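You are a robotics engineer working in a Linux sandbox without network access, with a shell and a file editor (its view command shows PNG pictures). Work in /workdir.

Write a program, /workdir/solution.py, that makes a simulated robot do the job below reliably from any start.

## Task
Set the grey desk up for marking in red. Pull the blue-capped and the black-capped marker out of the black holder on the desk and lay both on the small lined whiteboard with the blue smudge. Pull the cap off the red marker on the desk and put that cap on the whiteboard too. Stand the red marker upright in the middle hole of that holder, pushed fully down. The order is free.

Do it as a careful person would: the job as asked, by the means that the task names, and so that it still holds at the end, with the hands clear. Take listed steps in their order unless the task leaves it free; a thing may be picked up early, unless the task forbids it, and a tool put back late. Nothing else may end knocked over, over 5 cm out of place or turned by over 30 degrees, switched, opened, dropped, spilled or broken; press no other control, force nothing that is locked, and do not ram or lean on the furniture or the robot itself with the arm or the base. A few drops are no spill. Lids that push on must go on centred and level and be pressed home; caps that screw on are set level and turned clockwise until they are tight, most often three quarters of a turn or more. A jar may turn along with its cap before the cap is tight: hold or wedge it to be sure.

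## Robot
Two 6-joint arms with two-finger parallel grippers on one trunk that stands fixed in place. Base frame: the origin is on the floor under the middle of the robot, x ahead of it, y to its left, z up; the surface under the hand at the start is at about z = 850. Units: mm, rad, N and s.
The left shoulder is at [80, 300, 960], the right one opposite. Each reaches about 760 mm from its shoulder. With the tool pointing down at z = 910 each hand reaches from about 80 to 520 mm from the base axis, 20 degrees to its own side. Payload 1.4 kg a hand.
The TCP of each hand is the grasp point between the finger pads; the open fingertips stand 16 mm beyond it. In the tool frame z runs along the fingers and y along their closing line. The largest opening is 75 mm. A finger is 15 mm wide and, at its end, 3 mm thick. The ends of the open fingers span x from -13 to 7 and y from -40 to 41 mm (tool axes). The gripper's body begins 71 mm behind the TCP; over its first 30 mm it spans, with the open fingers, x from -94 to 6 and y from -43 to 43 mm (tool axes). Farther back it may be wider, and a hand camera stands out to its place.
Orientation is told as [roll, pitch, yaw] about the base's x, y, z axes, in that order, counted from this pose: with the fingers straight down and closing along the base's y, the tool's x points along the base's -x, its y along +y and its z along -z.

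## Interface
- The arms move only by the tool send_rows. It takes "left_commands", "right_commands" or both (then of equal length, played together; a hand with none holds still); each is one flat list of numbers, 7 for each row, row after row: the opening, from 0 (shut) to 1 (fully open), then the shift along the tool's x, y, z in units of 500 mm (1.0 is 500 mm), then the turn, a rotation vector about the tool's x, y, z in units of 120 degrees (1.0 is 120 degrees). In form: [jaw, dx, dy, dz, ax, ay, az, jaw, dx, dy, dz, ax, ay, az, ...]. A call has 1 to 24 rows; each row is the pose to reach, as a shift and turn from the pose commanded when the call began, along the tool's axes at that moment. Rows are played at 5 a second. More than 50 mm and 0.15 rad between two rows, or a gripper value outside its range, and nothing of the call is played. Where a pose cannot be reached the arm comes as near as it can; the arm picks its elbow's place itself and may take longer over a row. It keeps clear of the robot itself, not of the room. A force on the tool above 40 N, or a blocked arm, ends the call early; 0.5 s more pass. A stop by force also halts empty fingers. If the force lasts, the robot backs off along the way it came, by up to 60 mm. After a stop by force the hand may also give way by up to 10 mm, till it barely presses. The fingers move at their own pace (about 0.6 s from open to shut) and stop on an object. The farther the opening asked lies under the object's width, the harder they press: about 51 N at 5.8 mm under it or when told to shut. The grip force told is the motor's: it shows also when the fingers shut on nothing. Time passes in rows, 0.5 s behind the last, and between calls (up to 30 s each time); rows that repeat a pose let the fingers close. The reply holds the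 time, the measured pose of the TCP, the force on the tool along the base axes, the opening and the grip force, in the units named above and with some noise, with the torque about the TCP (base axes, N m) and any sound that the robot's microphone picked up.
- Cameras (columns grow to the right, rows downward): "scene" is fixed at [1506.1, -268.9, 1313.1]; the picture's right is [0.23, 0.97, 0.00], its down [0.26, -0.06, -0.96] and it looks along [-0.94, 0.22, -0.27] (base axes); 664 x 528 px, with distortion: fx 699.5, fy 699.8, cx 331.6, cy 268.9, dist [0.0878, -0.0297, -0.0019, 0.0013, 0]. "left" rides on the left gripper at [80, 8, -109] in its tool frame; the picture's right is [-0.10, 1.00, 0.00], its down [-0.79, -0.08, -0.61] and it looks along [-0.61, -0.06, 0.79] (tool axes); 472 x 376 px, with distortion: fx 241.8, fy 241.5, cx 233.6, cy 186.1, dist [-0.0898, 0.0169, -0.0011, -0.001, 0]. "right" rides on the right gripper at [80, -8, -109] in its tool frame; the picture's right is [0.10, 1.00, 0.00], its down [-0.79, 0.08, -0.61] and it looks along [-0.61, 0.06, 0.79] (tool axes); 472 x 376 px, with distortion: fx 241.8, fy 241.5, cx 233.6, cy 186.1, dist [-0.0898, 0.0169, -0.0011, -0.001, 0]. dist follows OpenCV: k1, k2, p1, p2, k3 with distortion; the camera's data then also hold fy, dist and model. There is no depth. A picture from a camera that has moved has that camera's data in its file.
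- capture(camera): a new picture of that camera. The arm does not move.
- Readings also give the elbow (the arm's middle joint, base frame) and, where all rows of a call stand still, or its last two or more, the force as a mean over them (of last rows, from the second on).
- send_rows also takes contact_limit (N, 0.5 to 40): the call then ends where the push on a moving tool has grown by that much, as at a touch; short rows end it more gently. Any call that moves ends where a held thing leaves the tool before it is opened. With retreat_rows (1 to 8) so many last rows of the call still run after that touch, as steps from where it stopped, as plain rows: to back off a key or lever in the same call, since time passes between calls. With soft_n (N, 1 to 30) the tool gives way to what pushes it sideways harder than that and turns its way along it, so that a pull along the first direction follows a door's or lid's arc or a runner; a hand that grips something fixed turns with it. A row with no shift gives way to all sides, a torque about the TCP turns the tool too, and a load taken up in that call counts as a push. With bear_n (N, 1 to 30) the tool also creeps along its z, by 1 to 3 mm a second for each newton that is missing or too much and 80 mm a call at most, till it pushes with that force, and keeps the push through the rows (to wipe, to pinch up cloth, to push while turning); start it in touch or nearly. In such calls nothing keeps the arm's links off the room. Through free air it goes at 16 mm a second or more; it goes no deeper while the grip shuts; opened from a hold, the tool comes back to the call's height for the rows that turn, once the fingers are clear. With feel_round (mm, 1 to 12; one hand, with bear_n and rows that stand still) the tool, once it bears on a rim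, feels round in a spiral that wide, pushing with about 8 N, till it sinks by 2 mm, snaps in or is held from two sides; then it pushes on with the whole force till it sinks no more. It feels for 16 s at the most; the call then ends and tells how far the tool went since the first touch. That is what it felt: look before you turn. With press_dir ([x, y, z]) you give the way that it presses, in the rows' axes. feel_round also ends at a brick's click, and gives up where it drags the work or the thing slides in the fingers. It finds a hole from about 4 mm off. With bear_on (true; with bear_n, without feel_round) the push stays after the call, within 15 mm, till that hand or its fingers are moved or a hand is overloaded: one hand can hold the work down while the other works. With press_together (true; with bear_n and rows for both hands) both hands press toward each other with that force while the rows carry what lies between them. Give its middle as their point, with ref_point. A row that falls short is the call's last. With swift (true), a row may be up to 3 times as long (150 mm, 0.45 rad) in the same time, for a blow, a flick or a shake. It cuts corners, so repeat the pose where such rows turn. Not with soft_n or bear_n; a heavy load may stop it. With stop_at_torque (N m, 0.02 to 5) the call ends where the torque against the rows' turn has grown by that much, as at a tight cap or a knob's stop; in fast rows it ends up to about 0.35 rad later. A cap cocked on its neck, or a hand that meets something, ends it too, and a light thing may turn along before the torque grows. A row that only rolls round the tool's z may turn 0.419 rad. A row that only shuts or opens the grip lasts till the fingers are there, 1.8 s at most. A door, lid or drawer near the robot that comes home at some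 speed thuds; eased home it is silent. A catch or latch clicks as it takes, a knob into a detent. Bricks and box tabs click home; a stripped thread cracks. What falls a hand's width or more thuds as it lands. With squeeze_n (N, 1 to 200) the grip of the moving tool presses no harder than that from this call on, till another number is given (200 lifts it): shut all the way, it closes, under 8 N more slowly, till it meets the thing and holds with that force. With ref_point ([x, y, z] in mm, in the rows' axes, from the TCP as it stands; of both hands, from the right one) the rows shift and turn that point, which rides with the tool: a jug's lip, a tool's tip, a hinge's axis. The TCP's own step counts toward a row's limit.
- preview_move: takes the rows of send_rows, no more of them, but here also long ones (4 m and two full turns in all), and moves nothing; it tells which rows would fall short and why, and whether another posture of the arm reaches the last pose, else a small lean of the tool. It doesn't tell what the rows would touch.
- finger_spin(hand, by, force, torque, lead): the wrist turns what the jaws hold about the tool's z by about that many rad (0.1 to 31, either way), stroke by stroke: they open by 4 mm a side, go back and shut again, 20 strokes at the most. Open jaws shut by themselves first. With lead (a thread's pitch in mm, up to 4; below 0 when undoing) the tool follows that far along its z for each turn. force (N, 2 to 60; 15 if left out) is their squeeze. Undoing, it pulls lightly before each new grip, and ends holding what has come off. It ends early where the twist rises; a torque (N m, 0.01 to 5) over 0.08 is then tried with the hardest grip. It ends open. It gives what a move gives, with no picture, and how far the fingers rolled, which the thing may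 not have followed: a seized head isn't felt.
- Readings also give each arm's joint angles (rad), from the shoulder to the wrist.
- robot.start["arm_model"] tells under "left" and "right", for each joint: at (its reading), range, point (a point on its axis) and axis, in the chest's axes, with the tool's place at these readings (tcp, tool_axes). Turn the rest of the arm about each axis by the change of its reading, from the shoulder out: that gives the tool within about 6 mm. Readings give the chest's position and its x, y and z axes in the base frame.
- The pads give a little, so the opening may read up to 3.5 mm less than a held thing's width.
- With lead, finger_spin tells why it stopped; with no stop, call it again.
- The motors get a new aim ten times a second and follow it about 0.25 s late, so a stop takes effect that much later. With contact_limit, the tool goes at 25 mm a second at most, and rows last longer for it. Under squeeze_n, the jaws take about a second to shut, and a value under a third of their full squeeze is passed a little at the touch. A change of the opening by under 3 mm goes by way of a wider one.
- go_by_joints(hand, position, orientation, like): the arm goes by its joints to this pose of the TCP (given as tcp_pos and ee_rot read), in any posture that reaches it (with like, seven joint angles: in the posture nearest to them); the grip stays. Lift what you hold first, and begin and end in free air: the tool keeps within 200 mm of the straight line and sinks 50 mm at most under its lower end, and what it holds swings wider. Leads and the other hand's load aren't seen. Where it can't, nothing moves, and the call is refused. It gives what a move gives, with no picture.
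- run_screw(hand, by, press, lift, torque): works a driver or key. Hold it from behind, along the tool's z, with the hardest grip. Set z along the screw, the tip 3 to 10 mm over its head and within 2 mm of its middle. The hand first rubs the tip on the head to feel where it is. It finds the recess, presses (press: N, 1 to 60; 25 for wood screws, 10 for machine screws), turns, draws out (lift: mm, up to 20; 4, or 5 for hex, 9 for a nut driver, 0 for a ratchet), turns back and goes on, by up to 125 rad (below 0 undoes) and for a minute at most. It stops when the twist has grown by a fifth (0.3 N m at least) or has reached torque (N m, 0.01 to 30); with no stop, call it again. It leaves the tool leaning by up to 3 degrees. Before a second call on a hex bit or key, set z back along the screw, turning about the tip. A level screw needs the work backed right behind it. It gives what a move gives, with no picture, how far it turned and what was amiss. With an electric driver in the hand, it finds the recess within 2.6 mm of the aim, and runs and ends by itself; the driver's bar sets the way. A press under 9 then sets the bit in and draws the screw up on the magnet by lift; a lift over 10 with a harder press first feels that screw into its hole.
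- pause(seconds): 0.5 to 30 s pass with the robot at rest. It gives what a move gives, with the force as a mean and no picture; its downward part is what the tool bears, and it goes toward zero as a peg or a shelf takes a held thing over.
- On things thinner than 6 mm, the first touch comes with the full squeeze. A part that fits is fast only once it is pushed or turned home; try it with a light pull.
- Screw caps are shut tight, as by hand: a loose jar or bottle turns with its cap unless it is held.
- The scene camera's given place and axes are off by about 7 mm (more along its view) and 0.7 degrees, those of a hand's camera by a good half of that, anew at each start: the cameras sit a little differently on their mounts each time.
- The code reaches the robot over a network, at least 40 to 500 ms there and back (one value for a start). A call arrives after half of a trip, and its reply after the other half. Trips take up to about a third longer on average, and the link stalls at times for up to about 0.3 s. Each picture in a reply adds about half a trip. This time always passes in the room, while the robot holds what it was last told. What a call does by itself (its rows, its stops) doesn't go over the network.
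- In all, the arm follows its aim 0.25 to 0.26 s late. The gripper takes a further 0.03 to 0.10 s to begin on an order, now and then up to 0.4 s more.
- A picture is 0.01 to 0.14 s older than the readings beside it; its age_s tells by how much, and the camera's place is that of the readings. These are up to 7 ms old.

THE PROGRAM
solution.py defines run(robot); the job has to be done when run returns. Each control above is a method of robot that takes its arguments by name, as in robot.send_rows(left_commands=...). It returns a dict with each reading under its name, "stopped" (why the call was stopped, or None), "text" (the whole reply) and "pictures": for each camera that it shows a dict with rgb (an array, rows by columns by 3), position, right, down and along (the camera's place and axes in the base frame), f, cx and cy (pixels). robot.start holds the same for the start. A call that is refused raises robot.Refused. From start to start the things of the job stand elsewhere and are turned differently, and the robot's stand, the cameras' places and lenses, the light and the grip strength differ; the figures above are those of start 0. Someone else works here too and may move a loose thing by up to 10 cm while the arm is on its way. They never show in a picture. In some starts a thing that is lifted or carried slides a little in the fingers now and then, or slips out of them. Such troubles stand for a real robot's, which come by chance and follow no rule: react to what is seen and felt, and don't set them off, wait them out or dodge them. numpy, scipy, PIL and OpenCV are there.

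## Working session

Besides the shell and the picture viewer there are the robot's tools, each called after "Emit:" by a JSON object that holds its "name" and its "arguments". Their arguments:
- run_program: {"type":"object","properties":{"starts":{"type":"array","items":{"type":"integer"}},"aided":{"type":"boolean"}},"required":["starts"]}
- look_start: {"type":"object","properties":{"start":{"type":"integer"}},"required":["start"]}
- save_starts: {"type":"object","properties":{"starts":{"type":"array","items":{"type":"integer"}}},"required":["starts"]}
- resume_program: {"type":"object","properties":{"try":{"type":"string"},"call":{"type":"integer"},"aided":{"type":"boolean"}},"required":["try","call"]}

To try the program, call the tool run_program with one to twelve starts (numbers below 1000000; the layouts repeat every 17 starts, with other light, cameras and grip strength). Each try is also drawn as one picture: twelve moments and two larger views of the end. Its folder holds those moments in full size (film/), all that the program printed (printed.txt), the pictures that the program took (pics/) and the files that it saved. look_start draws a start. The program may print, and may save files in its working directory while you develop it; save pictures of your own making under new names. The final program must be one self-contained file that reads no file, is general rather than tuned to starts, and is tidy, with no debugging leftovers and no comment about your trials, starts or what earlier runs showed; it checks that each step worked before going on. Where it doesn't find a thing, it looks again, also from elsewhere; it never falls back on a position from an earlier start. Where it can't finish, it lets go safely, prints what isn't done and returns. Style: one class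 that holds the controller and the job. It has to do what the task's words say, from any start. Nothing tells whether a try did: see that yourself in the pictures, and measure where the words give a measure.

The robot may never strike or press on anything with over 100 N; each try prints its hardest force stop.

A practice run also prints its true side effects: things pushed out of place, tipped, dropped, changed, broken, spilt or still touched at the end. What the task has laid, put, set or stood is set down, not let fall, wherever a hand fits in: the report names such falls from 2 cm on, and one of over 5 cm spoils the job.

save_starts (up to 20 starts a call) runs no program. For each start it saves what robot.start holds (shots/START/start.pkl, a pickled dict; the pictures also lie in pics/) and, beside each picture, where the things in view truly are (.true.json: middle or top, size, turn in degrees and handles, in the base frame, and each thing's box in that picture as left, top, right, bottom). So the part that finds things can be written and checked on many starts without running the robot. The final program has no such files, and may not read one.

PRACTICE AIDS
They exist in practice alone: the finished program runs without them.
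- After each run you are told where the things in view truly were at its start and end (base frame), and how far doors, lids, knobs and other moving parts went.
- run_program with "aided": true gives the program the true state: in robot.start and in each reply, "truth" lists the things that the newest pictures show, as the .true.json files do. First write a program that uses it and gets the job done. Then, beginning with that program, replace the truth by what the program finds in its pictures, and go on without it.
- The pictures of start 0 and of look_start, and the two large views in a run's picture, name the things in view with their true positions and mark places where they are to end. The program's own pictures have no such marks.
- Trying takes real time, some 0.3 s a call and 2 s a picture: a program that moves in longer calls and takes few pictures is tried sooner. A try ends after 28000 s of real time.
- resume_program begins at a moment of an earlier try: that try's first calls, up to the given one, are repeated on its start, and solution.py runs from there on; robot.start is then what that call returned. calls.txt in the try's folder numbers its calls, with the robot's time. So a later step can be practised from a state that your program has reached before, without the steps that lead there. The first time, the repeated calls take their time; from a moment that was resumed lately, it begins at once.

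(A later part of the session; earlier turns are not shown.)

Emit:
{"name": "run_program", "arguments": {"starts": [110,111,112,113,114,115,116,117,118,119,120,121], "aided": true}}

```text
start 110: the program ran to its end; ended at 228 s after 159 calls; force stops 0; side effects: none; picture: runs/016_start110/film.png
truly, at the start (base frame, mm): blue marker middle [600.0, -93.0, 948.0], turned -90.0 degrees; lap whiteboard middle [471.0, 176.0, 852.0], turned 104.0 degrees; black marker middle [600.0, -170.0, 948.0], turned -50.0 degrees; red marker middle [519.0, -184.0, 856.0], turned 0.0 degrees; lap whiteboard top [471.0, 176.0, 855.0], turned 104.0 degrees; desk marker holder second hole top [600.0, -131.0, 882.0], turned -90.0 degrees; marker cap middle [519.0, -128.0, 857.0], turned 0.0 degrees; marker cap middle [600.0, -170.0, 1004.0], turned -50.0 degrees; desk marker holder middle [600.0, -120.0, 881.0], turned -90.0 degrees; marker cap middle [600.0, -93.0, 1004.0], turned -90.0 degrees; board cleaner spray trigger middle [705.0, 428.0, 1030.0], turned to -0.0 degrees (shut 0.0, open 20.0); board cleaner spray middle [720.0, 455.0, 962.0], turned 60.0 degrees; board eraser middle [710.0, 15.0, 865.0], turned -6.0 degrees
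truly, at the end (base frame, mm): blue marker middle [460.0, 171.0, 861.0], turned -9.0 degrees; lap whiteboard middle [470.0, 176.0, 852.0], turned 104.0 degrees; black marker middle [511.0, 166.0, 861.0], turned -7.0 degrees; red marker middle [604.0, -129.0, 948.0], turned -113.0 degrees; lap whiteboard top [470.0, 176.0, 855.0], turned 104.0 degrees; desk marker holder second hole top [602.0, -131.0, 882.0], turned -90.0 degrees; marker cap middle [414.0, 242.0, 862.0], turned -160.0 degrees; marker cap middle [469.0, 226.0, 862.0], turned -9.0 degrees; marker cap middle [520.0, 222.0, 862.0], turned -7.0 degrees; desk marker holder middle [602.0, -119.0, 881.0], turned -90.0 degrees; board cleaner spray trigger middle [705.0, 428.0, 1030.0], turned to -0.0 degrees (shut 0.0, open 20.0); board cleaner spray middle [720.0, 455.0, 962.0], turned 60.0 degrees; board eraser middle [710.0, 15.0, 865.0], turned -6.0 degrees; used paper cup middle [825.0, 460.0, 906.0], turned -90.0 degrees; pendant reset key middle [752.0, -584.0, 897.0], slid to -0.0 (shut 0.0, open 2.0)
truly, parts that move: board cleaner spray trigger turns from 0 (shut) to 20 (open) degrees: -0 at the start, -0 to -0 on the way, -0 at the end; pendant reset key slides from 0 (shut) to 2 (open) mm: -0 at the start, -0 to -0 on the way, -0 at the end; laptop space bar slides from 0 (shut) to 2 (open) mm: -0 at the start, -0 to -0 on the way, -0 at the end
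   !! [111] heard: pop
The desk is set up.
calls 160 pictures 61 real s 537 cpu 30

start 111: the program ran to its end; ended at 211 s after 154 calls; force stops 0; side effects: none; picture: runs/016_start111/film.png
truly, at the start (base frame, mm): blue marker middle [550.0, -43.0, 948.0], turned -90.0 degrees; lap whiteboard middle [458.0, 159.0, 852.0], turned -90.0 degrees; black marker middle [550.0, -120.0, 948.0], turned -50.0 degrees; red marker middle [469.0, -134.0, 856.0], turned 0.0 degrees; lap whiteboard top [458.0, 159.0, 855.0], turned -90.0 degrees; desk marker holder second hole top [550.0, -81.0, 882.0], turned -90.0 degrees; marker cap middle [469.0, -78.0, 857.0], turned 0.0 degrees; marker cap middle [550.0, -120.0, 1004.0], turned -50.0 degrees; desk marker holder middle [550.0, -70.0, 881.0], turned -90.0 degrees; marker cap middle [550.0, -43.0, 1004.0], turned -90.0 degrees; board cleaner spray middle [670.0, 505.0, 962.0], turned 60.0 degrees; board eraser middle [660.0, 65.0, 865.0], turned -6.0 degrees; pendant reset key middle [702.0, -534.0, 897.0], slid to -0.0 (shut 0.0, open 2.0); teach pendant middle [749.0, -513.0, 881.0], turned -89.0 degrees; used paper cup middle [775.0, 510.0, 906.0], turned -90.0 degrees
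truly, at the end (base frame, mm): blue marker middle [464.0, 148.0, 861.0], turned -9.0 degrees; lap whiteboard middle [457.0, 159.0, 852.0], turned -90.0 degrees; black marker middle [411.0, 158.0, 861.0], turned -178.0 degrees; red marker middle [552.0, -80.0, 948.0], turned -113.0 degrees; lap whiteboard top [457.0, 159.0, 855.0], turned -90.0 degrees; desk marker holder second hole top [550.0, -81.0, 882.0], turned -90.0 degrees; marker cap middle [474.0, 204.0, 862.0], turned -9.0 degrees; marker cap middle [412.0, 102.0, 862.0], turned -178.0 degrees; marker cap middle [510.0, 114.0, 862.0], turned 0.0 degrees; desk marker holder middle [550.0, -70.0, 881.0], turned -90.0 degrees; board cleaner spray middle [670.0, 505.0, 962.0], turned 60.0 degrees; board eraser middle [660.0, 65.0, 865.0], turned -6.0 degrees; pendant reset key middle [702.0, -534.0, 897.0], slid to -0.0 (shut 0.0, open 2.0); teach pendant middle [749.0, -513.0, 881.0], turned -89.0 degrees; used paper cup middle [775.0, 510.0, 906.0], turned -90.0 degrees
truly, parts that move: pendant reset key slides from 0 (shut) to 2 (open) mm: -0 at the start, -0 to -0 on the way, -0 at the end; board cleaner spray trigger turns from 0 (shut) to 20 (open) degrees: -0 at the start, -0 to -0 on the way, -0 at the end; laptop space bar slides from 0 (shut) to 2 (open) mm: -0 at the start, -0 to -0 on the way, -0 at the end
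   !! [107] heard: pop
The desk is set up.
calls 155 pictures 60 real s 537 cpu 36

start 112: the program ran to its end; ended at 256 s after 160 calls; force stops 0; side effects: none; picture: runs/016_start112/film.png
truly, at the start (base frame, mm): blue marker middle [600.0, -93.0, 948.0], turned -90.0 degrees; lap whiteboard middle [472.0, 159.0, 852.0], turned 108.0 degrees; black marker middle [600.0, -170.0, 948.0], turned -50.0 degrees; red marker middle [519.0, -184.0, 856.0], turned 0.0 degrees; lap whiteboard top [472.0, 159.0, 855.0], turned 108.0 degrees; desk marker holder second hole top [600.0, -131.0, 882.0], turned -90.0 degrees; marker cap middle [519.0, -128.0, 857.0], turned 0.0 degrees; marker cap middle [600.0, -170.0, 1004.0], turned -50.0 degrees; desk marker holder middle [600.0, -120.0, 881.0], turned -90.0 degrees; marker cap middle [600.0, -93.0, 1004.0], turned -90.0 degrees; board cleaner spray middle [720.0, 455.0, 962.0], turned 60.0 degrees; board eraser middle [710.0, 15.0, 865.0], turned -6.0 degrees
truly, at the end (base frame, mm): blue marker middle [471.0, 168.0, 861.0], turned -10.0 degrees; lap whiteboard middle [472.0, 159.0, 852.0], turned 109.0 degrees; black marker middle [517.0, 147.0, 861.0], turned 172.0 degrees; red marker middle [603.0, -129.0, 948.0], turned -140.0 degrees; lap whiteboard top [472.0, 159.0, 855.0], turned 109.0 degrees; desk marker holder second hole top [601.0, -131.0, 882.0], turned -90.0 degrees; marker cap middle [480.0, 223.0, 862.0], turned -10.0 degrees; marker cap middle [407.0, 217.0, 862.0], turned -119.0 degrees; marker cap middle [507.0, 92.0, 862.0], turned 172.0 degrees; desk marker holder middle [601.0, -120.0, 881.0], turned -90.0 degrees; board cleaner spray middle [720.0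, 455.0, 962.0], turned 60.0 degrees; board eraser middle [710.0, 15.0, 865.0], turned -6.0 degrees; used paper cup middle [825.0, 460.0, 906.0], turned -90.0 degrees; pendant reset key middle [752.0, -584.0, 897.0], slid to -0.0 (shut 0.0, open 2.0)
truly, parts that move: board cleaner spray trigger turns from 0 (shut) to 20 (open) degrees: -0 at the start, -0 to -0 on the way, -0 at the end; pendant reset key slides from 0 (shut) to 2 (open) mm: -0 at the start, -0 to -0 on the way, -0 at the end; laptop space bar slides from 0 (shut) to 2 (open) mm: -0 at the start, -0 to -0 on the way, -0 at the end
   !! [110] heard: pop
The desk is set up.
calls 161 pictures 61 real s 570 cpu 31

start 113: the program ran to its end; ended at 234 s after 158 calls; force stops 0; side effects: none; picture: runs/016_start113/film.png
truly, at the start (base frame, mm): blue marker middle [600.0, -43.0, 948.0], turned -90.0 degrees; lap whiteboard middle [470.0, 229.0, 852.0], turned 94.0 degrees; black marker middle [600.0, -120.0, 948.0], turned -50.0 degrees; red marker middle [519.0, -134.0, 856.0], turned 0.0 degrees; lap whiteboard top [470.0, 229.0, 855.0], turned 94.0 degrees; desk marker holder second hole top [600.0, -81.0, 882.0], turned -90.0 degrees; marker cap middle [519.0, -78.0, 857.0], turned 0.0 degrees; marker cap middle [600.0, -120.0, 1004.0], turned -50.0 degrees; desk marker holder middle [600.0, -70.0, 881.0], turned -90.0 degrees; marker cap middle [600.0, -43.0, 1004.0], turned -90.0 degrees; board cleaner spray trigger middle [705.0, 478.0, 1030.0], turned to -0.0 degrees (shut 0.0, open 20.0); board eraser middle [710.0, 65.0, 865.0], turned -6.0 degrees; board cleaner spray middle [720.0, 505.0, 962.0], turned 60.0 degrees; pendant reset key middle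 [752.0, -534.0, 897.0], slid to -0.0 (shut 0.0, open 2.0)
truly, at the end (base frame, mm): blue marker middle [462.0, 235.0, 861.0], turned -180.0 degrees; lap whiteboard middle [470.0, 229.0, 852.0], turned 94.0 degrees; black marker middle [523.0, 225.0, 861.0], turned 3.0 degrees; red marker middle [601.0, -81.0, 948.0], turned -96.0 degrees; lap whiteboard top [470.0, 229.0, 855.0], turned 94.0 degrees; desk marker holder second hole top [600.0, -81.0, 882.0], turned -90.0 degrees; marker cap middle [408.0, 271.0, 862.0], turned 0.0 degrees; marker cap middle [523.0, 281.0, 862.0], turned 3.0 degrees; marker cap middle [462.0, 179.0, 862.0], turned -180.0 degrees; desk marker holder middle [600.0, -70.0, 881.0], turned -90.0 degrees; board cleaner spray trigger middle [705.0, 478.0, 1030.0], turned to -0.0 degrees (shut 0.0, open 20.0); board cleaner spray middle [720.0, 505.0, 962.0], turned 60.0 degrees; board eraser middle [710.0, 65.0, 865.0], turned -6.0 degrees; pendant reset key middle [752.0, -534.0, 897.0], slid to -0.0 (shut 0.0, open 2.0); teach pendant middle [799.0, -513.0, 881.0], turned -89.0 degrees; used paper cup middle [825.0, 510.0, 906.0], turned -90.0 degrees
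truly, parts that move: board cleaner spray trigger turns from 0 (shut) to 20 (open) degrees: -0 at the start, -0 to -0 on the way, -0 at the end; pendant reset key slides from 0 (shut) to 2 (open) mm: -0 at the start, -0 to -0 on the way, -0 at the end; laptop space bar slides from 0 (shut) to 2 (open) mm: -0 at the start, -0 to -0 on the way, -0 at the end
   !! [108] heard: pop
The desk is set up.
calls 159 pictures 61 real s 546 cpu 30

start 114: the program ran to its end; ended at 1189 s after 763 calls; force stops 0; side effects: none; picture: runs/016_start114/film.png
truly, at the start (base frame, mm): blue marker middle [600.0, -43.0, 948.0], turned -90.0 degrees; lap whiteboard middle [467.0, 208.0, 852.0], turned -71.0 degrees; black marker middle [600.0, -120.0, 948.0], turned -50.0 degrees; red marker middle [519.0, -134.0, 856.0], turned 0.0 degrees; lap whiteboard top [467.0, 208.0, 855.0], turned -71.0 degrees; desk marker holder second hole top [600.0, -81.0, 882.0], turned -90.0 degrees; marker cap middle [519.0, -78.0, 857.0], turned 0.0 degrees; marker cap middle [600.0, -120.0, 1004.0], turned -50.0 degrees; desk marker holder middle [600.0, -70.0, 881.0], turned -90.0 degrees; marker cap middle [600.0, -43.0, 1004.0], turned -90.0 degrees; board eraser middle [710.0, 65.0, 865.0], turned -6.0 degrees; board cleaner spray middle [720.0, 505.0, 962.0], turned 60.0 degrees; pendant reset key middle [752.0, -534.0, 897.0], slid to -0.0 (shut 0.0, open 2.0)
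truly, at the end (base frame, mm): blue marker middle [454.0, 210.0, 861.0], turned 172.0 degrees; lap whiteboard middle [467.0, 208.0, 852.0], turned -71.0 degrees; black marker middle [504.0, 196.0, 861.0], turned -8.0 degrees; red marker middle [393.0, -86.0, 855.0], turned -40.0 degrees; lap whiteboard top [467.0, 208.0, 855.0], turned -71.0 degrees; desk marker holder second hole top [600.0, -81.0, 882.0], turned -90.0 degrees; marker cap middle [399.0, 262.0, 862.0], turned 41.0 degrees; marker cap middle [514.0, 251.0, 862.0], turned -8.0 degrees; marker cap middle [445.0, 155.0, 862.0], turned 172.0 degrees; desk marker holder middle [600.0, -70.0, 881.0], turned -90.0 degrees; board eraser middle [710.0, 65.0, 865.0], turned -6.0 degrees; pendant reset key middle [752.0, -534.0, 897.0], slid to -0.0 (shut 0.0, open 2.0); teach pendant middle [799.0, -513.0, 881.0], turned -89.0 degrees
truly, parts that move: pendant reset key slides from 0 (shut) to 2 (open) mm: -0 at the start, -0 to -0 on the way, -0 at the end; board cleaner spray trigger turns from 0 (shut) to 20 (open) degrees: -0 at the start, -0 to -0 on the way, -0 at the end; laptop space bar slides from 0 (shut) to 2 (open) mm: -0 at the start, -0 to -0 on the way, -0 at the end
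   !! [167] heard: pop
Could not stand red in the middle hole: the red marker does not go into the hole.
Could not stand red in the middle hole: the red marker does not go into the hole.
Could not stand red in the middle hole: the red marker does not go into the hole.
Could not stand red in the middle hole: the red marker does not go into the hole.
Could not stand red in the middle hole: the red marker does not go into the hole.
Could not stand red in the middle hole: the red marker does not show at the holder.
Could not stand red in the middle hole: the red marker does not go into the hole.
Could not stand red in the middle hole: the red marker does not go into the hole.
Could not stand red in the middle hole: the red marker does not go into the hole.
Could not stand red in the middle hole: the red marker does not go into the hole.
Could not stand red in the middle hole: the red marker does not go into the hole.
Could not stand red in the middle hole: the red marker does not go into the hole.
Not done: stand red in the middle hole; check the desk.
calls 764 pictures 238 real s 1950 cpu 130

start 115: the program ran to its end; ended at 211 s after 155 calls; force stops 0; side effects: none; picture: runs/016_start115/film.png
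truly, at the start (base frame, mm): blue marker middle [550.0, 7.0, 948.0], turned -90.0 degrees; lap whiteboard middle [456.0, 301.0, 852.0], turned -172.0 degrees; black marker middle [550.0, -70.0, 948.0], turned -50.0 degrees; red marker middle [469.0, -84.0, 856.0], turned 0.0 degrees; lap whiteboard top [456.0, 301.0, 855.0], turned -172.0 degrees; desk marker holder second hole top [550.0, -31.0, 882.0], turned -90.0 degrees; marker cap middle [469.0, -28.0, 857.0], turned 0.0 degrees; marker cap middle [550.0, -70.0, 1004.0], turned -50.0 degrees; desk marker holder middle [550.0, -20.0, 881.0], turned -90.0 degrees; board eraser middle [660.0, 115.0, 865.0], turned -6.0 degrees; marker cap middle [550.0, 7.0, 1004.0], turned -90.0 degrees; pendant reset key middle [702.0, -484.0, 897.0], slid to -0.0 (shut 0.0, open 2.0); board cleaner spray middle [670.0, 555.0, 962.0], turned 60.0 degrees; teach pendant middle [749.0, -463.0, 881.0], turned -89.0 degrees
truly, at the end (base frame, mm): blue marker middle [462.0, 290.0, 861.0], turned -29.0 degrees; lap whiteboard middle [455.0, 301.0, 852.0], turned -172.0 degrees; black marker middle [402.0, 282.0, 861.0], turned -27.0 degrees; red marker middle [551.0, -30.0, 948.0], turned -127.0 degrees; lap whiteboard top [455.0, 301.0, 855.0], turned -172.0 degrees; desk marker holder second hole top [550.0, -31.0, 882.0], turned -90.0 degrees; marker cap middle [429.0, 331.0, 862.0], turned -27.0 degrees; marker cap middle [490.0, 339.0, 862.0], turned -29.0 degrees; marker cap middle [500.0, 255.0, 862.0], turned -37.0 degrees; board eraser middle [660.0, 115.0, 865.0], turned -6.0 degrees; desk marker holder middle [550.0, -20.0, 881.0], turned -90.0 degrees; board cleaner spray trigger middle [655.0, 528.0, 1030.0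], turned to -0.0 degrees (shut 0.0, open 20.0); pendant reset key middle [702.0, -484.0, 897.0], slid to -0.0 (shut 0.0, open 2.0); board cleaner spray middle [670.0, 555.0, 962.0], turned 60.0 degrees; teach pendant middle [749.0, -463.0, 881.0], turned -89.0 degrees; used paper cup middle [775.0, 560.0, 906.0], turned -90.0 degrees
truly, parts that move: pendant reset key slides from 0 (shut) to 2 (open) mm: -0 at the start, -0 to -0 on the way, -0 at the end; board cleaner spray trigger turns from 0 (shut) to 20 (open) degrees: -0 at the start, -0 to -0 on the way, -0 at the end; laptop space bar slides from 0 (shut) to 2 (open) mm: -0 at the start, -0 to -0 on the way, -0 at the end
   !! [106] heard: pop
The desk is set up.
calls 156 pictures 60 real s 517 cpu 31

start 116: the program ran to its end; ended at 228 s after 169 calls; force stops 0; side effects: none; picture: runs/016_start116/film.png
truly, at the start (base frame, mm): blue marker middle [650.0, -43.0, 948.0], turned -90.0 degrees; lap whiteboard middle [543.0, 171.0, 852.0], turned -87.0 degrees; black marker middle [650.0, -120.0, 948.0], turned -50.0 degrees; red marker middle [569.0, -134.0, 856.0], turned 0.0 degrees; lap whiteboard top [543.0, 171.0, 855.0], turned -87.0 degrees; desk marker holder second hole top [650.0, -81.0, 882.0], turned -90.0 degrees; marker cap middle [569.0, -78.0, 857.0], turned 0.0 degrees; marker cap middle [650.0, -120.0, 1004.0], turned -50.0 degrees; desk marker holder middle [650.0, -70.0, 881.0], turned -90.0 degrees; marker cap middle [650.0, -43.0, 1004.0], turned -90.0 degrees; board eraser middle [760.0, 65.0, 865.0], turned -6.0 degrees; board cleaner spray middle [770.0, 505.0, 962.0], turned 60.0 degrees
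truly, at the end (base frame, mm): blue marker middle [524.0, 175.0, 861.0], turned 160.0 degrees; lap whiteboard middle [543.0, 171.0, 852.0], turned -87.0 degrees; black marker middle [588.0, 156.0, 861.0], turned 160.0 degrees; red marker middle [652.0, -82.0, 948.0], turned -95.0 degrees; lap whiteboard top [543.0, 171.0, 855.0], turned -87.0 degrees; desk marker holder second hole top [650.0, -81.0, 882.0], turned -90.0 degrees; marker cap middle [489.0, 247.0, 862.0], turned 0.0 degrees; marker cap middle [504.0, 122.0, 862.0], turned 160.0 degrees; marker cap middle [570.0, 103.0, 862.0], turned 160.0 degrees; desk marker holder middle [650.0, -70.0, 881.0], turned -90.0 degrees; board cleaner spray middle [770.0, 505.0, 962.0], turned 60.0 degrees; board eraser middle [760.0, 65.0, 865.0], turned -6.0 degrees; pendant reset key middle [802.0, -534.0, 897.0], slid to -0.0 (shut 0.0, open 2.0)
truly, parts that move: board cleaner spray trigger turns from 0 (shut) to 20 (open) degrees: -0 at the start, -0 to -0 on the way, -0 at the end; pendant reset key slides from 0 (shut) to 2 (open) mm: -0 at the start, -0 to -0 on the way, -0 at the end; laptop space bar slides from 0 (shut) to 2 (open) mm: -0 at the start, -0 to -0 on the way, -0 at the end
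   !! [111] heard: pop
The desk is set up.
calls 170 pictures 64 real s 577 cpu 32

start 117: the program ran to its end; ended at 216 s after 154 calls; force stops 0; side effects: none; picture: runs/016_start117/film.png
truly, at the start (base frame, mm): blue marker middle [550.0, -43.0, 948.0], turned -90.0 degrees; lap whiteboard middle [397.0, 108.0, 852.0], turned 90.0 degrees; black marker middle [550.0, -120.0, 948.0], turned -50.0 degrees; red marker middle [469.0, -134.0, 856.0], turned 0.0 degrees; lap whiteboard top [397.0, 108.0, 855.0], turned 90.0 degrees; desk marker holder second hole top [550.0, -81.0, 882.0], turned -90.0 degrees; marker cap middle [469.0, -78.0, 857.0], turned 0.0 degrees; marker cap middle [550.0, -120.0, 1004.0], turned -50.0 degrees; desk marker holder middle [550.0, -70.0, 881.0], turned -90.0 degrees; marker cap middle [550.0, -43.0, 1004.0], turned -90.0 degrees; board eraser middle [660.0, 65.0, 865.0], turned -6.0 degrees; board cleaner spray middle [670.0, 505.0, 962.0], turned 60.0 degrees; pendant reset key middle [702.0, -534.0, 897.0], slid to -0.0 (shut 0.0, open 2.0); teach pendant middle [749.0, -513.0, 881.0], turned -89.0 degrees; used paper cup middle [775.0, 510.0, 906.0], turned -90.0 degrees
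truly, at the end (base frame, mm): blue marker middle [395.0, 118.0, 861.0], turned -49.0 degrees; lap whiteboard middle [397.0, 108.0, 852.0], turned 90.0 degrees; black marker middle [394.0, 60.0, 861.0], turned -48.0 degrees; red marker middle [552.0, -79.0, 948.0], turned -112.0 degrees; lap whiteboard top [397.0, 108.0, 855.0], turned 90.0 degrees; desk marker holder second hole top [550.0, -81.0, 882.0], turned -90.0 degrees; marker cap middle [397.0, 198.0, 862.0], turned -80.0 degrees; marker cap middle [438.0, 155.0, 862.0], turned -49.0 degrees; marker cap middle [437.0, 96.0, 862.0], turned -48.0 degrees; desk marker holder middle [550.0, -70.0, 881.0], turned -90.0 degrees; board eraser middle [660.0, 65.0, 865.0], turned -6.0 degrees; pendant reset key middle [702.0, -534.0, 897.0], slid to -0.0 (shut 0.0, open 2.0); teach pendant middle [749.0, -513.0, 881.0], turned -89.0 degrees
truly, parts that move: pendant reset key slides from 0 (shut) to 2 (open) mm: -0 at the start, -0 to -0 on the way, -0 at the end; board cleaner spray trigger turns from 0 (shut) to 20 (open) degrees: -0 at the start, -0 to -0 on the way, -0 at the end; laptop space bar slides from 0 (shut) to 2 (open) mm: -0 at the start, -0 to -0 on the way, -0 at the end
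   !! [105] heard: pop
The desk is set up.
calls 155 pictures 60 real s 523 cpu 35

start 118: the program ran to its end; ended at 230 s after 151 calls; force stops 0; side effects: none; picture: runs/016_start118/film.png
truly, at the start (base frame, mm): blue marker middle [600.0, 7.0, 948.0], turned -90.0 degrees; lap whiteboard middle [478.0, 258.0, 852.0], turned -103.0 degrees; black marker middle [600.0, -70.0, 948.0], turned -50.0 degrees; red marker middle [519.0, -84.0, 856.0], turned 0.0 degrees; lap whiteboard top [478.0, 258.0, 855.0], turned -103.0 degrees; desk marker holder second hole top [600.0, -31.0, 882.0], turned -90.0 degrees; marker cap middle [519.0, -28.0, 857.0], turned 0.0 degrees; marker cap middle [600.0, -70.0, 1004.0], turned -50.0 degrees; desk marker holder middle [600.0, -20.0, 881.0], turned -90.0 degrees; board eraser middle [710.0, 115.0, 865.0], turned -6.0 degrees; marker cap middle [600.0, 7.0, 1004.0], turned -90.0 degrees; pendant reset key middle [752.0, -484.0, 897.0], slid to -0.0 (shut 0.0, open 2.0); board cleaner spray middle [720.0, 555.0, 962.0], turned 60.0 degrees; teach pendant middle [799.0, -463.0, 881.0], turned -89.0 degrees
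truly, at the end (base frame, mm): blue marker middle [469.0, 270.0, 861.0], turned 171.0 degrees; lap whiteboard middle [478.0, 258.0, 852.0], turned -103.0 degrees; black marker middle [520.0, 274.0, 861.0], turned 172.0 degrees; red marker middle [602.0, -30.0, 948.0], turned -90.0 degrees; lap whiteboard top [478.0, 258.0, 855.0], turned -103.0 degrees; desk marker holder second hole top [600.0, -32.0, 882.0], turned -90.0 degrees; marker cap middle [460.0, 214.0, 862.0], turned 171.0 degrees; marker cap middle [411.0, 215.0, 862.0], turned -10.0 degrees; marker cap middle [510.0, 218.0, 862.0], turned 172.0 degrees; desk marker holder middle [600.0, -20.0, 881.0], turned -90.0 degrees; board eraser middle [710.0, 115.0, 865.0], turned -6.0 degrees; board cleaner spray trigger middle [705.0, 528.0, 1030.0], turned to -0.0 degrees (shut 0.0, open 20.0); pendant reset key middle [752.0, -484.0, 897.0], slid to -0.0 (shut 0.0, open 2.0); board cleaner spray middle [720.0, 555.0, 962.0], turned 60.0 degrees; teach pendant middle [799.0, -463.0, 881.0], turned -89.0 degrees
truly, parts that move: pendant reset key slides from 0 (shut) to 2 (open) mm: -0 at the start, -0 to -0 on the way, -0 at the end; board cleaner spray trigger turns from 0 (shut) to 20 (open) degrees: -0 at the start, -0 to -0 on the way, -0 at the end; laptop space bar slides from 0 (shut) to 2 (open) mm: -0 at the start, -0 to -0 on the way, -0 at the end
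   !! [104] heard: pop
The desk is set up.
calls 152 pictures 61 real s 557 cpu 31

start 119: the program ran to its end; ended at 227 s after 160 calls; force stops 0; side effects: none; picture: runs/016_start119/film.png
truly, at the start (base frame, mm): blue marker middle [600.0, -43.0, 948.0], turned -90.0 degrees; lap whiteboard middle [463.0, 185.0, 852.0], turned -92.0 degrees; black marker middle [600.0, -120.0, 948.0], turned -50.0 degrees; red marker middle [519.0, -134.0, 856.0], turned 0.0 degrees; lap whiteboard top [463.0, 185.0, 855.0], turned -92.0 degrees; desk marker holder second hole top [600.0, -81.0, 882.0], turned -90.0 degrees; marker cap middle [519.0, -78.0, 857.0], turned 0.0 degrees; marker cap middle [600.0, -120.0, 1004.0], turned -50.0 degrees; desk marker holder middle [600.0, -70.0, 881.0], turned -90.0 degrees; marker cap middle [600.0, -43.0, 1004.0], turned -90.0 degrees; board eraser middle [710.0, 65.0, 865.0], turned -6.0 degrees; board cleaner spray middle [720.0, 505.0, 962.0], turned 60.0 degrees; pendant reset key middle [752.0, -534.0, 897.0], slid to -0.0 (shut 0.0, open 2.0)
truly, at the end (base frame, mm): blue marker middle [457.0, 211.0, 861.0], turned -179.0 degrees; lap whiteboard middle [461.0, 186.0, 852.0], turned -92.0 degrees; black marker middle [428.0, 183.0, 861.0], turned -177.0 degrees; red marker middle [602.0, -80.0, 948.0], turned -163.0 degrees; lap whiteboard top [461.0, 186.0, 855.0], turned -92.0 degrees; desk marker holder second hole top [600.0, -81.0, 882.0], turned -90.0 degrees; marker cap middle [427.0, 294.0, 862.0], turned -89.0 degrees; marker cap middle [458.0, 155.0, 862.0], turned -179.0 degrees; marker cap middle [428.0, 126.0, 862.0], turned -177.0 degrees; desk marker holder middle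 [600.0, -70.0, 881.0], turned -90.0 degrees; board cleaner spray middle [720.0, 505.0, 962.0], turned 60.0 degrees; board eraser middle [710.0, 65.0, 865.0], turned -6.0 degrees; pendant reset key middle [752.0, -534.0, 897.0], slid to -0.0 (shut 0.0, open 2.0); teach pendant middle [799.0, -513.0, 881.0], turned -89.0 degrees; used paper cup middle [825.0, 510.0, 906.0], turned -90.0 degrees
truly, parts that move: pendant reset key slides from 0 (shut) to 2 (open) mm: -0 at the start, -0 to -0 on the way, -0 at the end; board cleaner spray trigger turns from 0 (shut) to 20 (open) degrees: -0 at the start, -0 to -0 on the way, -0 at the end; laptop space bar slides from 0 (shut) to 2 (open) mm: -0 at the start, -0 to -0 on the way, -0 at the end
   !! [106] heard: pop
The desk is set up.
calls 161 pictures 64 real s 579 cpu 41

start 120: the program ran to its end; ended at 225 s after 154 calls; force stops 0; side effects: none; picture: runs/016_start120/film.png
truly, at the start (base frame, mm): blue marker middle [600.0, -93.0, 948.0], turned -90.0 degrees; lap whiteboard middle [468.0, 86.0, 852.0], turned 2.0 degrees; black marker middle [600.0, -170.0, 948.0], turned -50.0 degrees; red marker middle [519.0, -184.0, 856.0], turned 0.0 degrees; lap whiteboard top [468.0, 86.0, 855.0], turned 2.0 degrees; desk marker holder second hole top [600.0, -131.0, 882.0], turned -90.0 degrees; marker cap middle [519.0, -128.0, 857.0], turned 0.0 degrees; marker cap middle [600.0, -170.0, 1004.0], turned -50.0 degrees; desk marker holder middle [600.0, -120.0, 881.0], turned -90.0 degrees; marker cap middle [600.0, -93.0, 1004.0], turned -90.0 degrees; board cleaner spray middle [720.0, 455.0, 962.0], turned 60.0 degrees; board eraser middle [710.0, 15.0, 865.0], turned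 -6.0 degrees
truly, at the end (base frame, mm): blue marker middle [487.0, 80.0, 861.0], turned 140.0 degrees; lap whiteboard middle [468.0, 86.0, 852.0], turned 2.0 degrees; black marker middle [416.0, 95.0, 861.0], turned 142.0 degrees; red marker middle [603.0, -129.0, 948.0], turned -116.0 degrees; lap whiteboard top [468.0, 86.0, 855.0], turned 2.0 degrees; desk marker holder second hole top [602.0, -131.0, 882.0], turned -90.0 degrees; marker cap middle [384.0, 122.0, 862.0], turned 140.0 degrees; desk marker holder middle [601.0, -120.0, 881.0], turned -90.0 degrees; marker cap middle [380.0, 52.0, 862.0], turned 142.0 degrees; marker cap middle [451.0, 36.0, 862.0], turned 140.0 degrees; board eraser middle [710.0, 15.0, 865.0], turned -6.0 degrees; pendant reset key middle [752.0, -584.0, 897.0], slid to -0.0 (shut 0.0, open 2.0)
truly, parts that move: board cleaner spray trigger turns from 0 (shut) to 20 (open) degrees: -0 at the start, -0 to -0 on the way, -0 at the end; pendant reset key slides from 0 (shut) to 2 (open) mm: -0 at the start, -0 to -0 on the way, -0 at the end; laptop space bar slides from 0 (shut) to 2 (open) mm: -0 at the start, -0 to -0 on the way, -0 at the end
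   !! [105] heard: pop
The desk is set up.
calls 155 pictures 61 real s 542 cpu 30

start 121: the program ran to its end; ended at 206 s after 155 calls; force stops 0; side effects: none; picture: runs/016_start121/film.png
truly, at the start (base frame, mm): blue marker middle [550.0, -43.0, 948.0], turned -90.0 degrees; lap whiteboard middle [442.0, 252.0, 852.0], turned 2.0 degrees; black marker middle [550.0, -120.0, 948.0], turned -50.0 degrees; red marker middle [469.0, -134.0, 856.0], turned 0.0 degrees; lap whiteboard top [442.0, 252.0, 855.0], turned 2.0 degrees; desk marker holder second hole top [550.0, -81.0, 882.0], turned -90.0 degrees; marker cap middle [469.0, -78.0, 857.0], turned 0.0 degrees; marker cap middle [550.0, -120.0, 1004.0], turned -50.0 degrees; desk marker holder middle [550.0, -70.0, 881.0], turned -90.0 degrees; marker cap middle [550.0, -43.0, 1004.0], turned -90.0 degrees; board cleaner spray middle [670.0, 505.0, 962.0], turned 60.0 degrees; board eraser middle [660.0, 65.0, 865.0], turned -6.0 degrees; pendant reset key middle [702.0, -534.0, 897.0], slid to -0.0 (shut 0.0, open 2.0); teach pendant middle [749.0, -513.0, 881.0], turned -89.0 degrees; used paper cup middle [775.0, 510.0, 906.0], turned -90.0 degrees
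truly, at the end (base frame, mm): blue marker middle [425.0, 245.0, 861.0], turned -39.0 degrees; lap whiteboard middle [442.0, 252.0, 852.0], turned 2.0 degrees; black marker middle [498.0, 248.0, 861.0], turned -28.0 degrees; red marker middle [553.0, -80.0, 948.0], turned -112.0 degrees; lap whiteboard top [442.0, 252.0, 855.0], turned 2.0 degrees; desk marker holder second hole top [551.0, -81.0, 882.0], turned -90.0 degrees; marker cap middle [461.0, 288.0, 862.0], turned -39.0 degrees; marker cap middle [398.0, 308.0, 862.0], turned -89.0 degrees; marker cap middle [527.0, 296.0, 862.0], turned -28.0 degrees; desk marker holder middle [551.0, -69.0, 881.0], turned -90.0 degrees; board cleaner spray trigger middle [655.0, 478.0, 1030.0], turned to -0.0 degrees (shut 0.0, open 20.0); board cleaner spray middle [670.0, 505.0, 962.0], turned 60.0 degrees; board eraser middle [660.0, 65.0, 865.0], turned -6.0 degrees; pendant reset key middle [702.0, -534.0, 897.0], slid to -0.0 (shut 0.0, open 2.0); teach pendant middle [749.0, -513.0, 881.0], turned -89.0 degrees; used paper cup middle [775.0, 510.0, 906.0], turned -90.0 degrees
truly, parts that move: pendant reset key slides from 0 (shut) to 2 (open) mm: -0 at the start, -0 to -0 on the way, -0 at the end; board cleaner spray trigger turns from 0 (shut) to 20 (open) degrees: -0 at the start, -0 to -0 on the way, -0 at the end; laptop space bar slides from 0 (shut) to 2 (open) mm: -0 at the start, -0 to -0 on the way, -0 at the end
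   !! [108] heard: pop
The desk is set up.
calls 156 pictures 63 real s 513 cpu 31
```

```bash
cd /workdir; grep -v 'steer\|travel' runs/016_start114/debug.txt | cut -c1-170 | sed -n '1,/lay blue/p' | head -40; echo ...; grep -v 'travel' runs/016_start114/debug.txt | cut -c1-170 | sed -n '/===== stand red/,$p' | head -110
```

```text
        T blue marker [600.0, -43.0, 948.0] yaw -90.0 tilt 0
        T lap whiteboard [467.0, 208.0, 852.0] yaw -71.0 tilt 0
        T black marker [600.0, -120.0, 948.0] yaw -50.0 tilt 0
        T red marker [519.0, -134.0, 856.0] yaw 0.0 tilt 89
        T desk marker holder [600.0, -70.0, 881.0] yaw -90.0 tilt 0
[0] mount left [  72.32    7.33 -104.82] 0.91
[0] mount right [  83.53   -9.82 -118.53] 0.91
[0] ===== get to know the desk
[1] holder 0.48 [605.18 -61.36 912.44] -179.43
[2] holder 0.48 [605.2  -61.36 912.45] -179.43
[2] standing blue [0.   0.46 0.  ]
[5] lying blue 0.45 0.16 [403.62 220.46 859.47] [-0.99 -0.13 -0.  ]
[5] holder 0.41 [598.49 -53.92 923.19] -175.90
[5] standing blue [0.46 0.   0.  ]
[8] lying blue 0.00 0.03 [ 586.7  -163.9   859.03] [-0.87  0.49 -0.  ]
[8] holder 0.57 [601.72 -56.88 905.55] -179.88
[8] standing blue [0.   0.83 0.  ]
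[9] holder 0.48 [605.25 -61.36 912.49] -179.45
[10] holder 0.48 [605.19 -61.36 912.46] -179.45
[10] standing black [0.48 0.  ]
[13] lying black 0.76 0.11 [549.76 -85.19 858.45] [ 0.5   0.86 -0.  ]
[13] holder 0.37 [598.23 -53.42 922.29] -176.41
[13] standing black [0.4 0. ]
[16] lying black 0.82 0.28 [670.31  -6.85 858.71] [ 0.06 -1.    0.  ]
[16] holder 0.57 [602.1  -55.91 904.62] -179.66
[16] standing black [0.   0.69]
[19] lying black 0.82 0.30 [758.98 100.23 858.29] [ 0.97 -0.26  0.  ]
[19] holder 0.52 [603.95 -51.29 925.84] 179.10
[19] standing black [0.   0.49]
[21] lying black 0.77 0.20 [545.7  -61.81 859.07] [0.5  0.87 0.01]
[21] holder 0.31 [604.8  -36.04 926.73] 178.70
[21] standing black [0. 0.]
[24] lying black 0.84 0.32 [677.14 -29.19 857.87] [ 0.01 -1.   -0.01]
[24] holder 0.50 [601.46 -60.98 903.76] 179.55
[24] standing black [0.   0.71]
[26] lying black 0.73 0.14 [353.   201.72 859.56] [-0.11 -0.99  0.  ]
[26] holder 0.50 [602.72 -56.89 900.6 ] 179.90
[26] standing black [0.73 0.62]
[29] lying black 0.83 0.32 [ 740.71 -504.09  858.88] [ 0.41  0.91 -0.  ]
[29] holder 0.30 [614.21 -62.68 934.86] -178.46
...
[180] ===== stand red in the middle hole
[181] grip red 0.98 0.70 0.70 [ 4.94  0.35 12.5 ] [-0.99  0.01 -0.13] was [ 5.07 -0.   11.91] [-0.99  0.   -0.13] slid [ 4.93  0.35 12.58] [-0.99  0.01 -0.13]
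[182] holder 0.50 [606.19 -58.44 912.66] -179.24
        T red marker [603.0, -60.0, 1015.0] yaw -107.0 tilt 0
[187] holder 0.50 [606.1  -58.45 912.6 ] -179.23
[188] holder 0.52 [606.8  -60.47 910.24] -179.51
[188] sight 2 0.99 0.63 tail [ 3.48 -1.17 38.79] axis [ 0.   -0.01  1.  ] c66 [  3.71  -1.52 104.79]
        T red marker [600.0, -59.0, 994.0] yaw -107.0 tilt 1
[189] steer right [ 591.51  -63.19 1006.16] err [ 0.35 -0.2   0.31] 0.00
[190] holder 0.49 [606.03 -58.46 912.56] -179.24
[191] holder 0.49 [606.98 -60.29 910.3 ] -179.47
[191] sight 2 0.99 0.64 tail [-0.14 -0.81 16.89] axis [ 0. -0.  1.] c66 [ 0.14 -1.09 82.89]
        T red marker [599.0, -58.0, 987.0] yaw -107.0 tilt 0
[192] steer right [ 592.    -62.58 1000.57] err [-0.81  0.49 -0.72] 0.00
        T red marker [600.0, -57.0, 984.0] yaw -107.0 tilt 0
[193] steer right [592.   -62.58 996.57] err [ 1.51 -0.98  0.37] 0.02
        T red marker [600.0, -57.0, 982.0] yaw -107.0 tilt 0
[194] steer right [592.   -62.58 993.57] err [-0.2   1.68  1.08] 0.01
[195] steer right [592.   -62.58 992.87] err [ 0.67 -0.21  0.68] 0.01
        T red marker [600.0, -55.0, 978.0] yaw -107.0 tilt 1
[196] steer right [592.   -62.58 982.57] err [0.57 1.18 7.04] 0.00
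[196] entered [1.56 1.63 0.2 ]
        T red marker [597.0, -56.0, 991.0] yaw -107.0 tilt 1
[197] steer right [ 592.    -62.58 1006.57] err [-1.52  0.55 -2.37] 0.00
[198] holder 0.49 [606.05 -58.46 912.57] -179.23
[199] holder 0.50 [607.26 -60.34 910.47] -179.46
[199] sight 2 0.99 0.67 tail [-3.72  1.66 14.23] axis [0.02 0.   1.  ] c66 [-2.62  1.88 80.22]
        T red marker [602.0, -57.0, 992.0] yaw -106.0 tilt 0
[200] steer right [ 594.2   -63.7  1000.98] err [ 1.24 -0.43  3.47] 0.00
        T red marker [601.0, -58.0, 982.0] yaw -106.0 tilt 1
[201] steer right [594.2  -63.7  996.98] err [-0.98  1.85 -2.65] 0.00
[202] steer right [594.2  -63.7  993.98] err [ 0.39 -1.04  0.55] 0.02
        T red marker [601.0, -58.0, 980.0] yaw -107.0 tilt 1
[203] steer right [594.2  -63.7  993.28] err [-0.65  0.67 -0.57] 0.02
[204] steer right [594.2  -63.7  992.58] err [-0.06 -1.71 -0.57] 0.00
[205] steer right [594.2  -63.7  991.98] err [ 0.02  1.89 -0.29] 0.00
        T red marker [603.0, -57.0, 978.0] yaw -107.0 tilt 0
[206] steer right [594.2  -63.7  982.98] err [ 1.68 -0.02  6.95] 0.00
[206] entered [3.19 0.52 0.18]
        T red marker [602.0, -58.0, 994.0] yaw -106.0 tilt 1
[207] steer right [ 594.2   -63.7  1006.98] err [ 0.87 -0.91  1.22] 0.00
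[208] holder 0.49 [605.99 -58.46 912.55] -179.23
[209] holder 0.50 [607.09 -60.02 910.53] -179.42
[209] sight 2 0.99 0.67 tail [ 1.48 -0.73 17.5 ] axis [0.01 0.01 1.  ] c66 [ 2.42 -0.23 83.49]
        T red marker [601.0, -58.0, 990.0] yaw -106.0 tilt 1
[210] steer right [ 593.59  -63.88 1001.7 ] err [0.12 0.78 1.  ] 0.00
        T red marker [601.0, -59.0, 984.0] yaw -106.0 tilt 1
[211] steer right [593.59 -63.88 997.7 ] err [-0.09  0.28 -0.8 ] 0.00
        T red marker [600.0, -60.0, 981.0] yaw -107.0 tilt 1
[212] steer right [593.59 -63.88 994.7 ] err [-1.01 -0.78 -1.37] 0.01
        T red marker [602.0, -59.0, 983.0] yaw -107.0 tilt 0
[213] steer right [593.59 -63.88 994.  ] err [0.46 0.19 1.67] 0.01
        T red marker [600.0, -59.0, 979.0] yaw -106.0 tilt 1
[214] steer right [593.59 -63.88 993.3 ] err [ 0.1  -1.66 -1.77] 0.01
        T red marker [601.0, -58.0, 981.0] yaw -107.0 tilt 1
[215] steer right [593.59 -63.88 992.7 ] err [-0.15  1.08  0.28] 0.02
        T red marker [603.0, -58.0, 978.0] yaw -107.0 tilt 1
[216] steer right [593.59 -63.88 983.7 ] err [1.55 0.47 6.41] 0.00
[216] entered [ 3.22  1.18 -0.32]
        T red marker [601.0, -58.0, 995.0] yaw -107.0 tilt 1
[217] steer right [ 593.59  -63.88 1007.7 ] err [0.18 0.45 1.1 ] 0.00
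[218] holder 0.49 [606.05 -58.46 912.58] -179.23
[219] holder 0.49 [607.26 -59.92 910.86] -179.40
[219] sight 2 0.99 0.53 tail [ 0.44 -0.62 17.97] axis [0.06 0.01 1.  ] c66 [ 4.68 -0.09 83.83]
        T red marker [596.0, -59.0, 988.0] yaw -106.0 tilt 3
[220] steer right [ 588.36  -63.42 1001.02] err [-0.69 -0.32 -1.  ] 0.01
        T red marker [596.0, -58.0, 984.0] yaw -106.0 tilt 3
[221] steer right [588.36 -63.42 997.02] err [-0.41  0.86 -0.99] 0.02
[222] steer right [588.36 -63.42 994.02] err [ 0.78 -1.62  0.51] 0.02
        T red marker [596.0, -58.0, 982.0] yaw -106.0 tilt 3
[223] steer right [588.36 -63.42 993.32] err [-0.37  0.98 -0.09] 0.01
        T red marker [597.0, -58.0, 978.0] yaw -106.0 tilt 4
[224] steer right [588.36 -63.42 983.02] err [ 0.48 -1.14  6.55] 0.00
[224] entered [ 1.62 -0.72 -0.19]
        T red marker [596.0, -59.0, 994.0] yaw -106.0 tilt 3
[225] steer right [ 588.36  -63.42 1007.02] err [-1.28 -0.02  0.5 ] 0.00
[226] holder 0.49 [606.09 -58.45 912.59] -179.23
[227] holder 0.49 [607.29 -59.78 910.8 ] -179.40
[227] sight 2 0.99 0.69 tail [-1.29 -0.1  17.75] axis [-0.04 -0.01  1.  ] c66 [-4.19 -0.49 83.68]
        T red marker [600.0, -56.0, 990.0] yaw -106.0 tilt 1
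[228] steer right [ 591.76  -62.89 1001.36] err [ 1.49 -0.28  0.79] 0.00
        T red marker [598.0, -57.0, 986.0] yaw -106.0 tilt 1
[229] steer right [591.76 -62.89 997.36] err [-0.08 -0.9   0.55] 0.00
        T red marker [599.0, -57.0, 981.0] yaw -106.0 tilt 0
[230] steer right [591.76 -62.89 994.36] err [-0.95  1.64 -1.12] 0.02
[231] steer right [591.76 -62.89 993.66] err [ 0.69 -1.36 -1.31] 0.00
[232] steer right [591.76 -62.89 992.96] err [0.22 0.13 0.58] 0.00
        T red marker [600.0, -55.0, 978.0] yaw -106.0 tilt 1
[233] steer right [591.76 -62.89 983.36] err [1.24 0.64 6.62] 0.00
[233] entered [ 2.46  1.21 -0.16]
Could not stand red in the middle hole: the red marker does not go into the hole.
        T red marker [600.0, -56.0, 1019.0] yaw -106.0 tilt 1
[234] steer right [ 593.    -62.24 1034.98] err [ 0.07 -0.6  -3.09] 0.00
[234] ===== stand red in the middle hole
[235] grip red 0.97 0.67 0.68 [ 4.86  0.13 12.98] [-0.99  0.   -0.14] was [ 4.94  0.   12.5 ] [-0.99  0.   -0.13] slid [ 4.84  0.11 13.06] [-0.99  0.   -0.15]
[236] holder 0.50 [606.13 -58.44 912.63] -179.23
        T red marker [602.0, -55.0, 1023.0] yaw -106.0 tilt 0
[240] holder 0.50 [606.   -58.46 912.51] -179.21
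[241] holder 0.46 [605.6  -62.67 909.42] -179.43
[241] sight 2 1.00 0.70 tail [ 2.87  3.16 45.79] axis [ 0.   -0.01  1.  ] c66 [  2.93   2.8  111.78]
        T red marker [598.0, -59.0, 990.0] yaw -106.0 tilt 1
[242] steer right [ 592.62  -65.37 1005.85] err [-0.62 -0.21 -2.86] 0.01
[243] holder 0.49 [605.96 -58.47 912.5 ] -179.22
[244] holder 0.44 [605.69 -62.85 909.08] -179.42
[244] sight 2 1.00 0.73 tail [-1.75 -0.82 13.49] axis [0.02 0.   1.  ] c66 [-0.66 -0.78 79.48]
        T red marker [602.0, -58.0, 991.0] yaw -106.0 tilt 0
[245] steer right [ 593.76  -64.77 1000.5 ] err [1.09 0.04 2.34] 0.02
        T red marker [600.0, -59.0, 983.0] yaw -106.0 tilt 1
[246] steer right [593.76 -64.77 996.5 ] err [-0.42 -0.44 -0.59] 0.00
        T red marker [600.0, -58.0, 980.0] yaw -105.0 tilt 1
```

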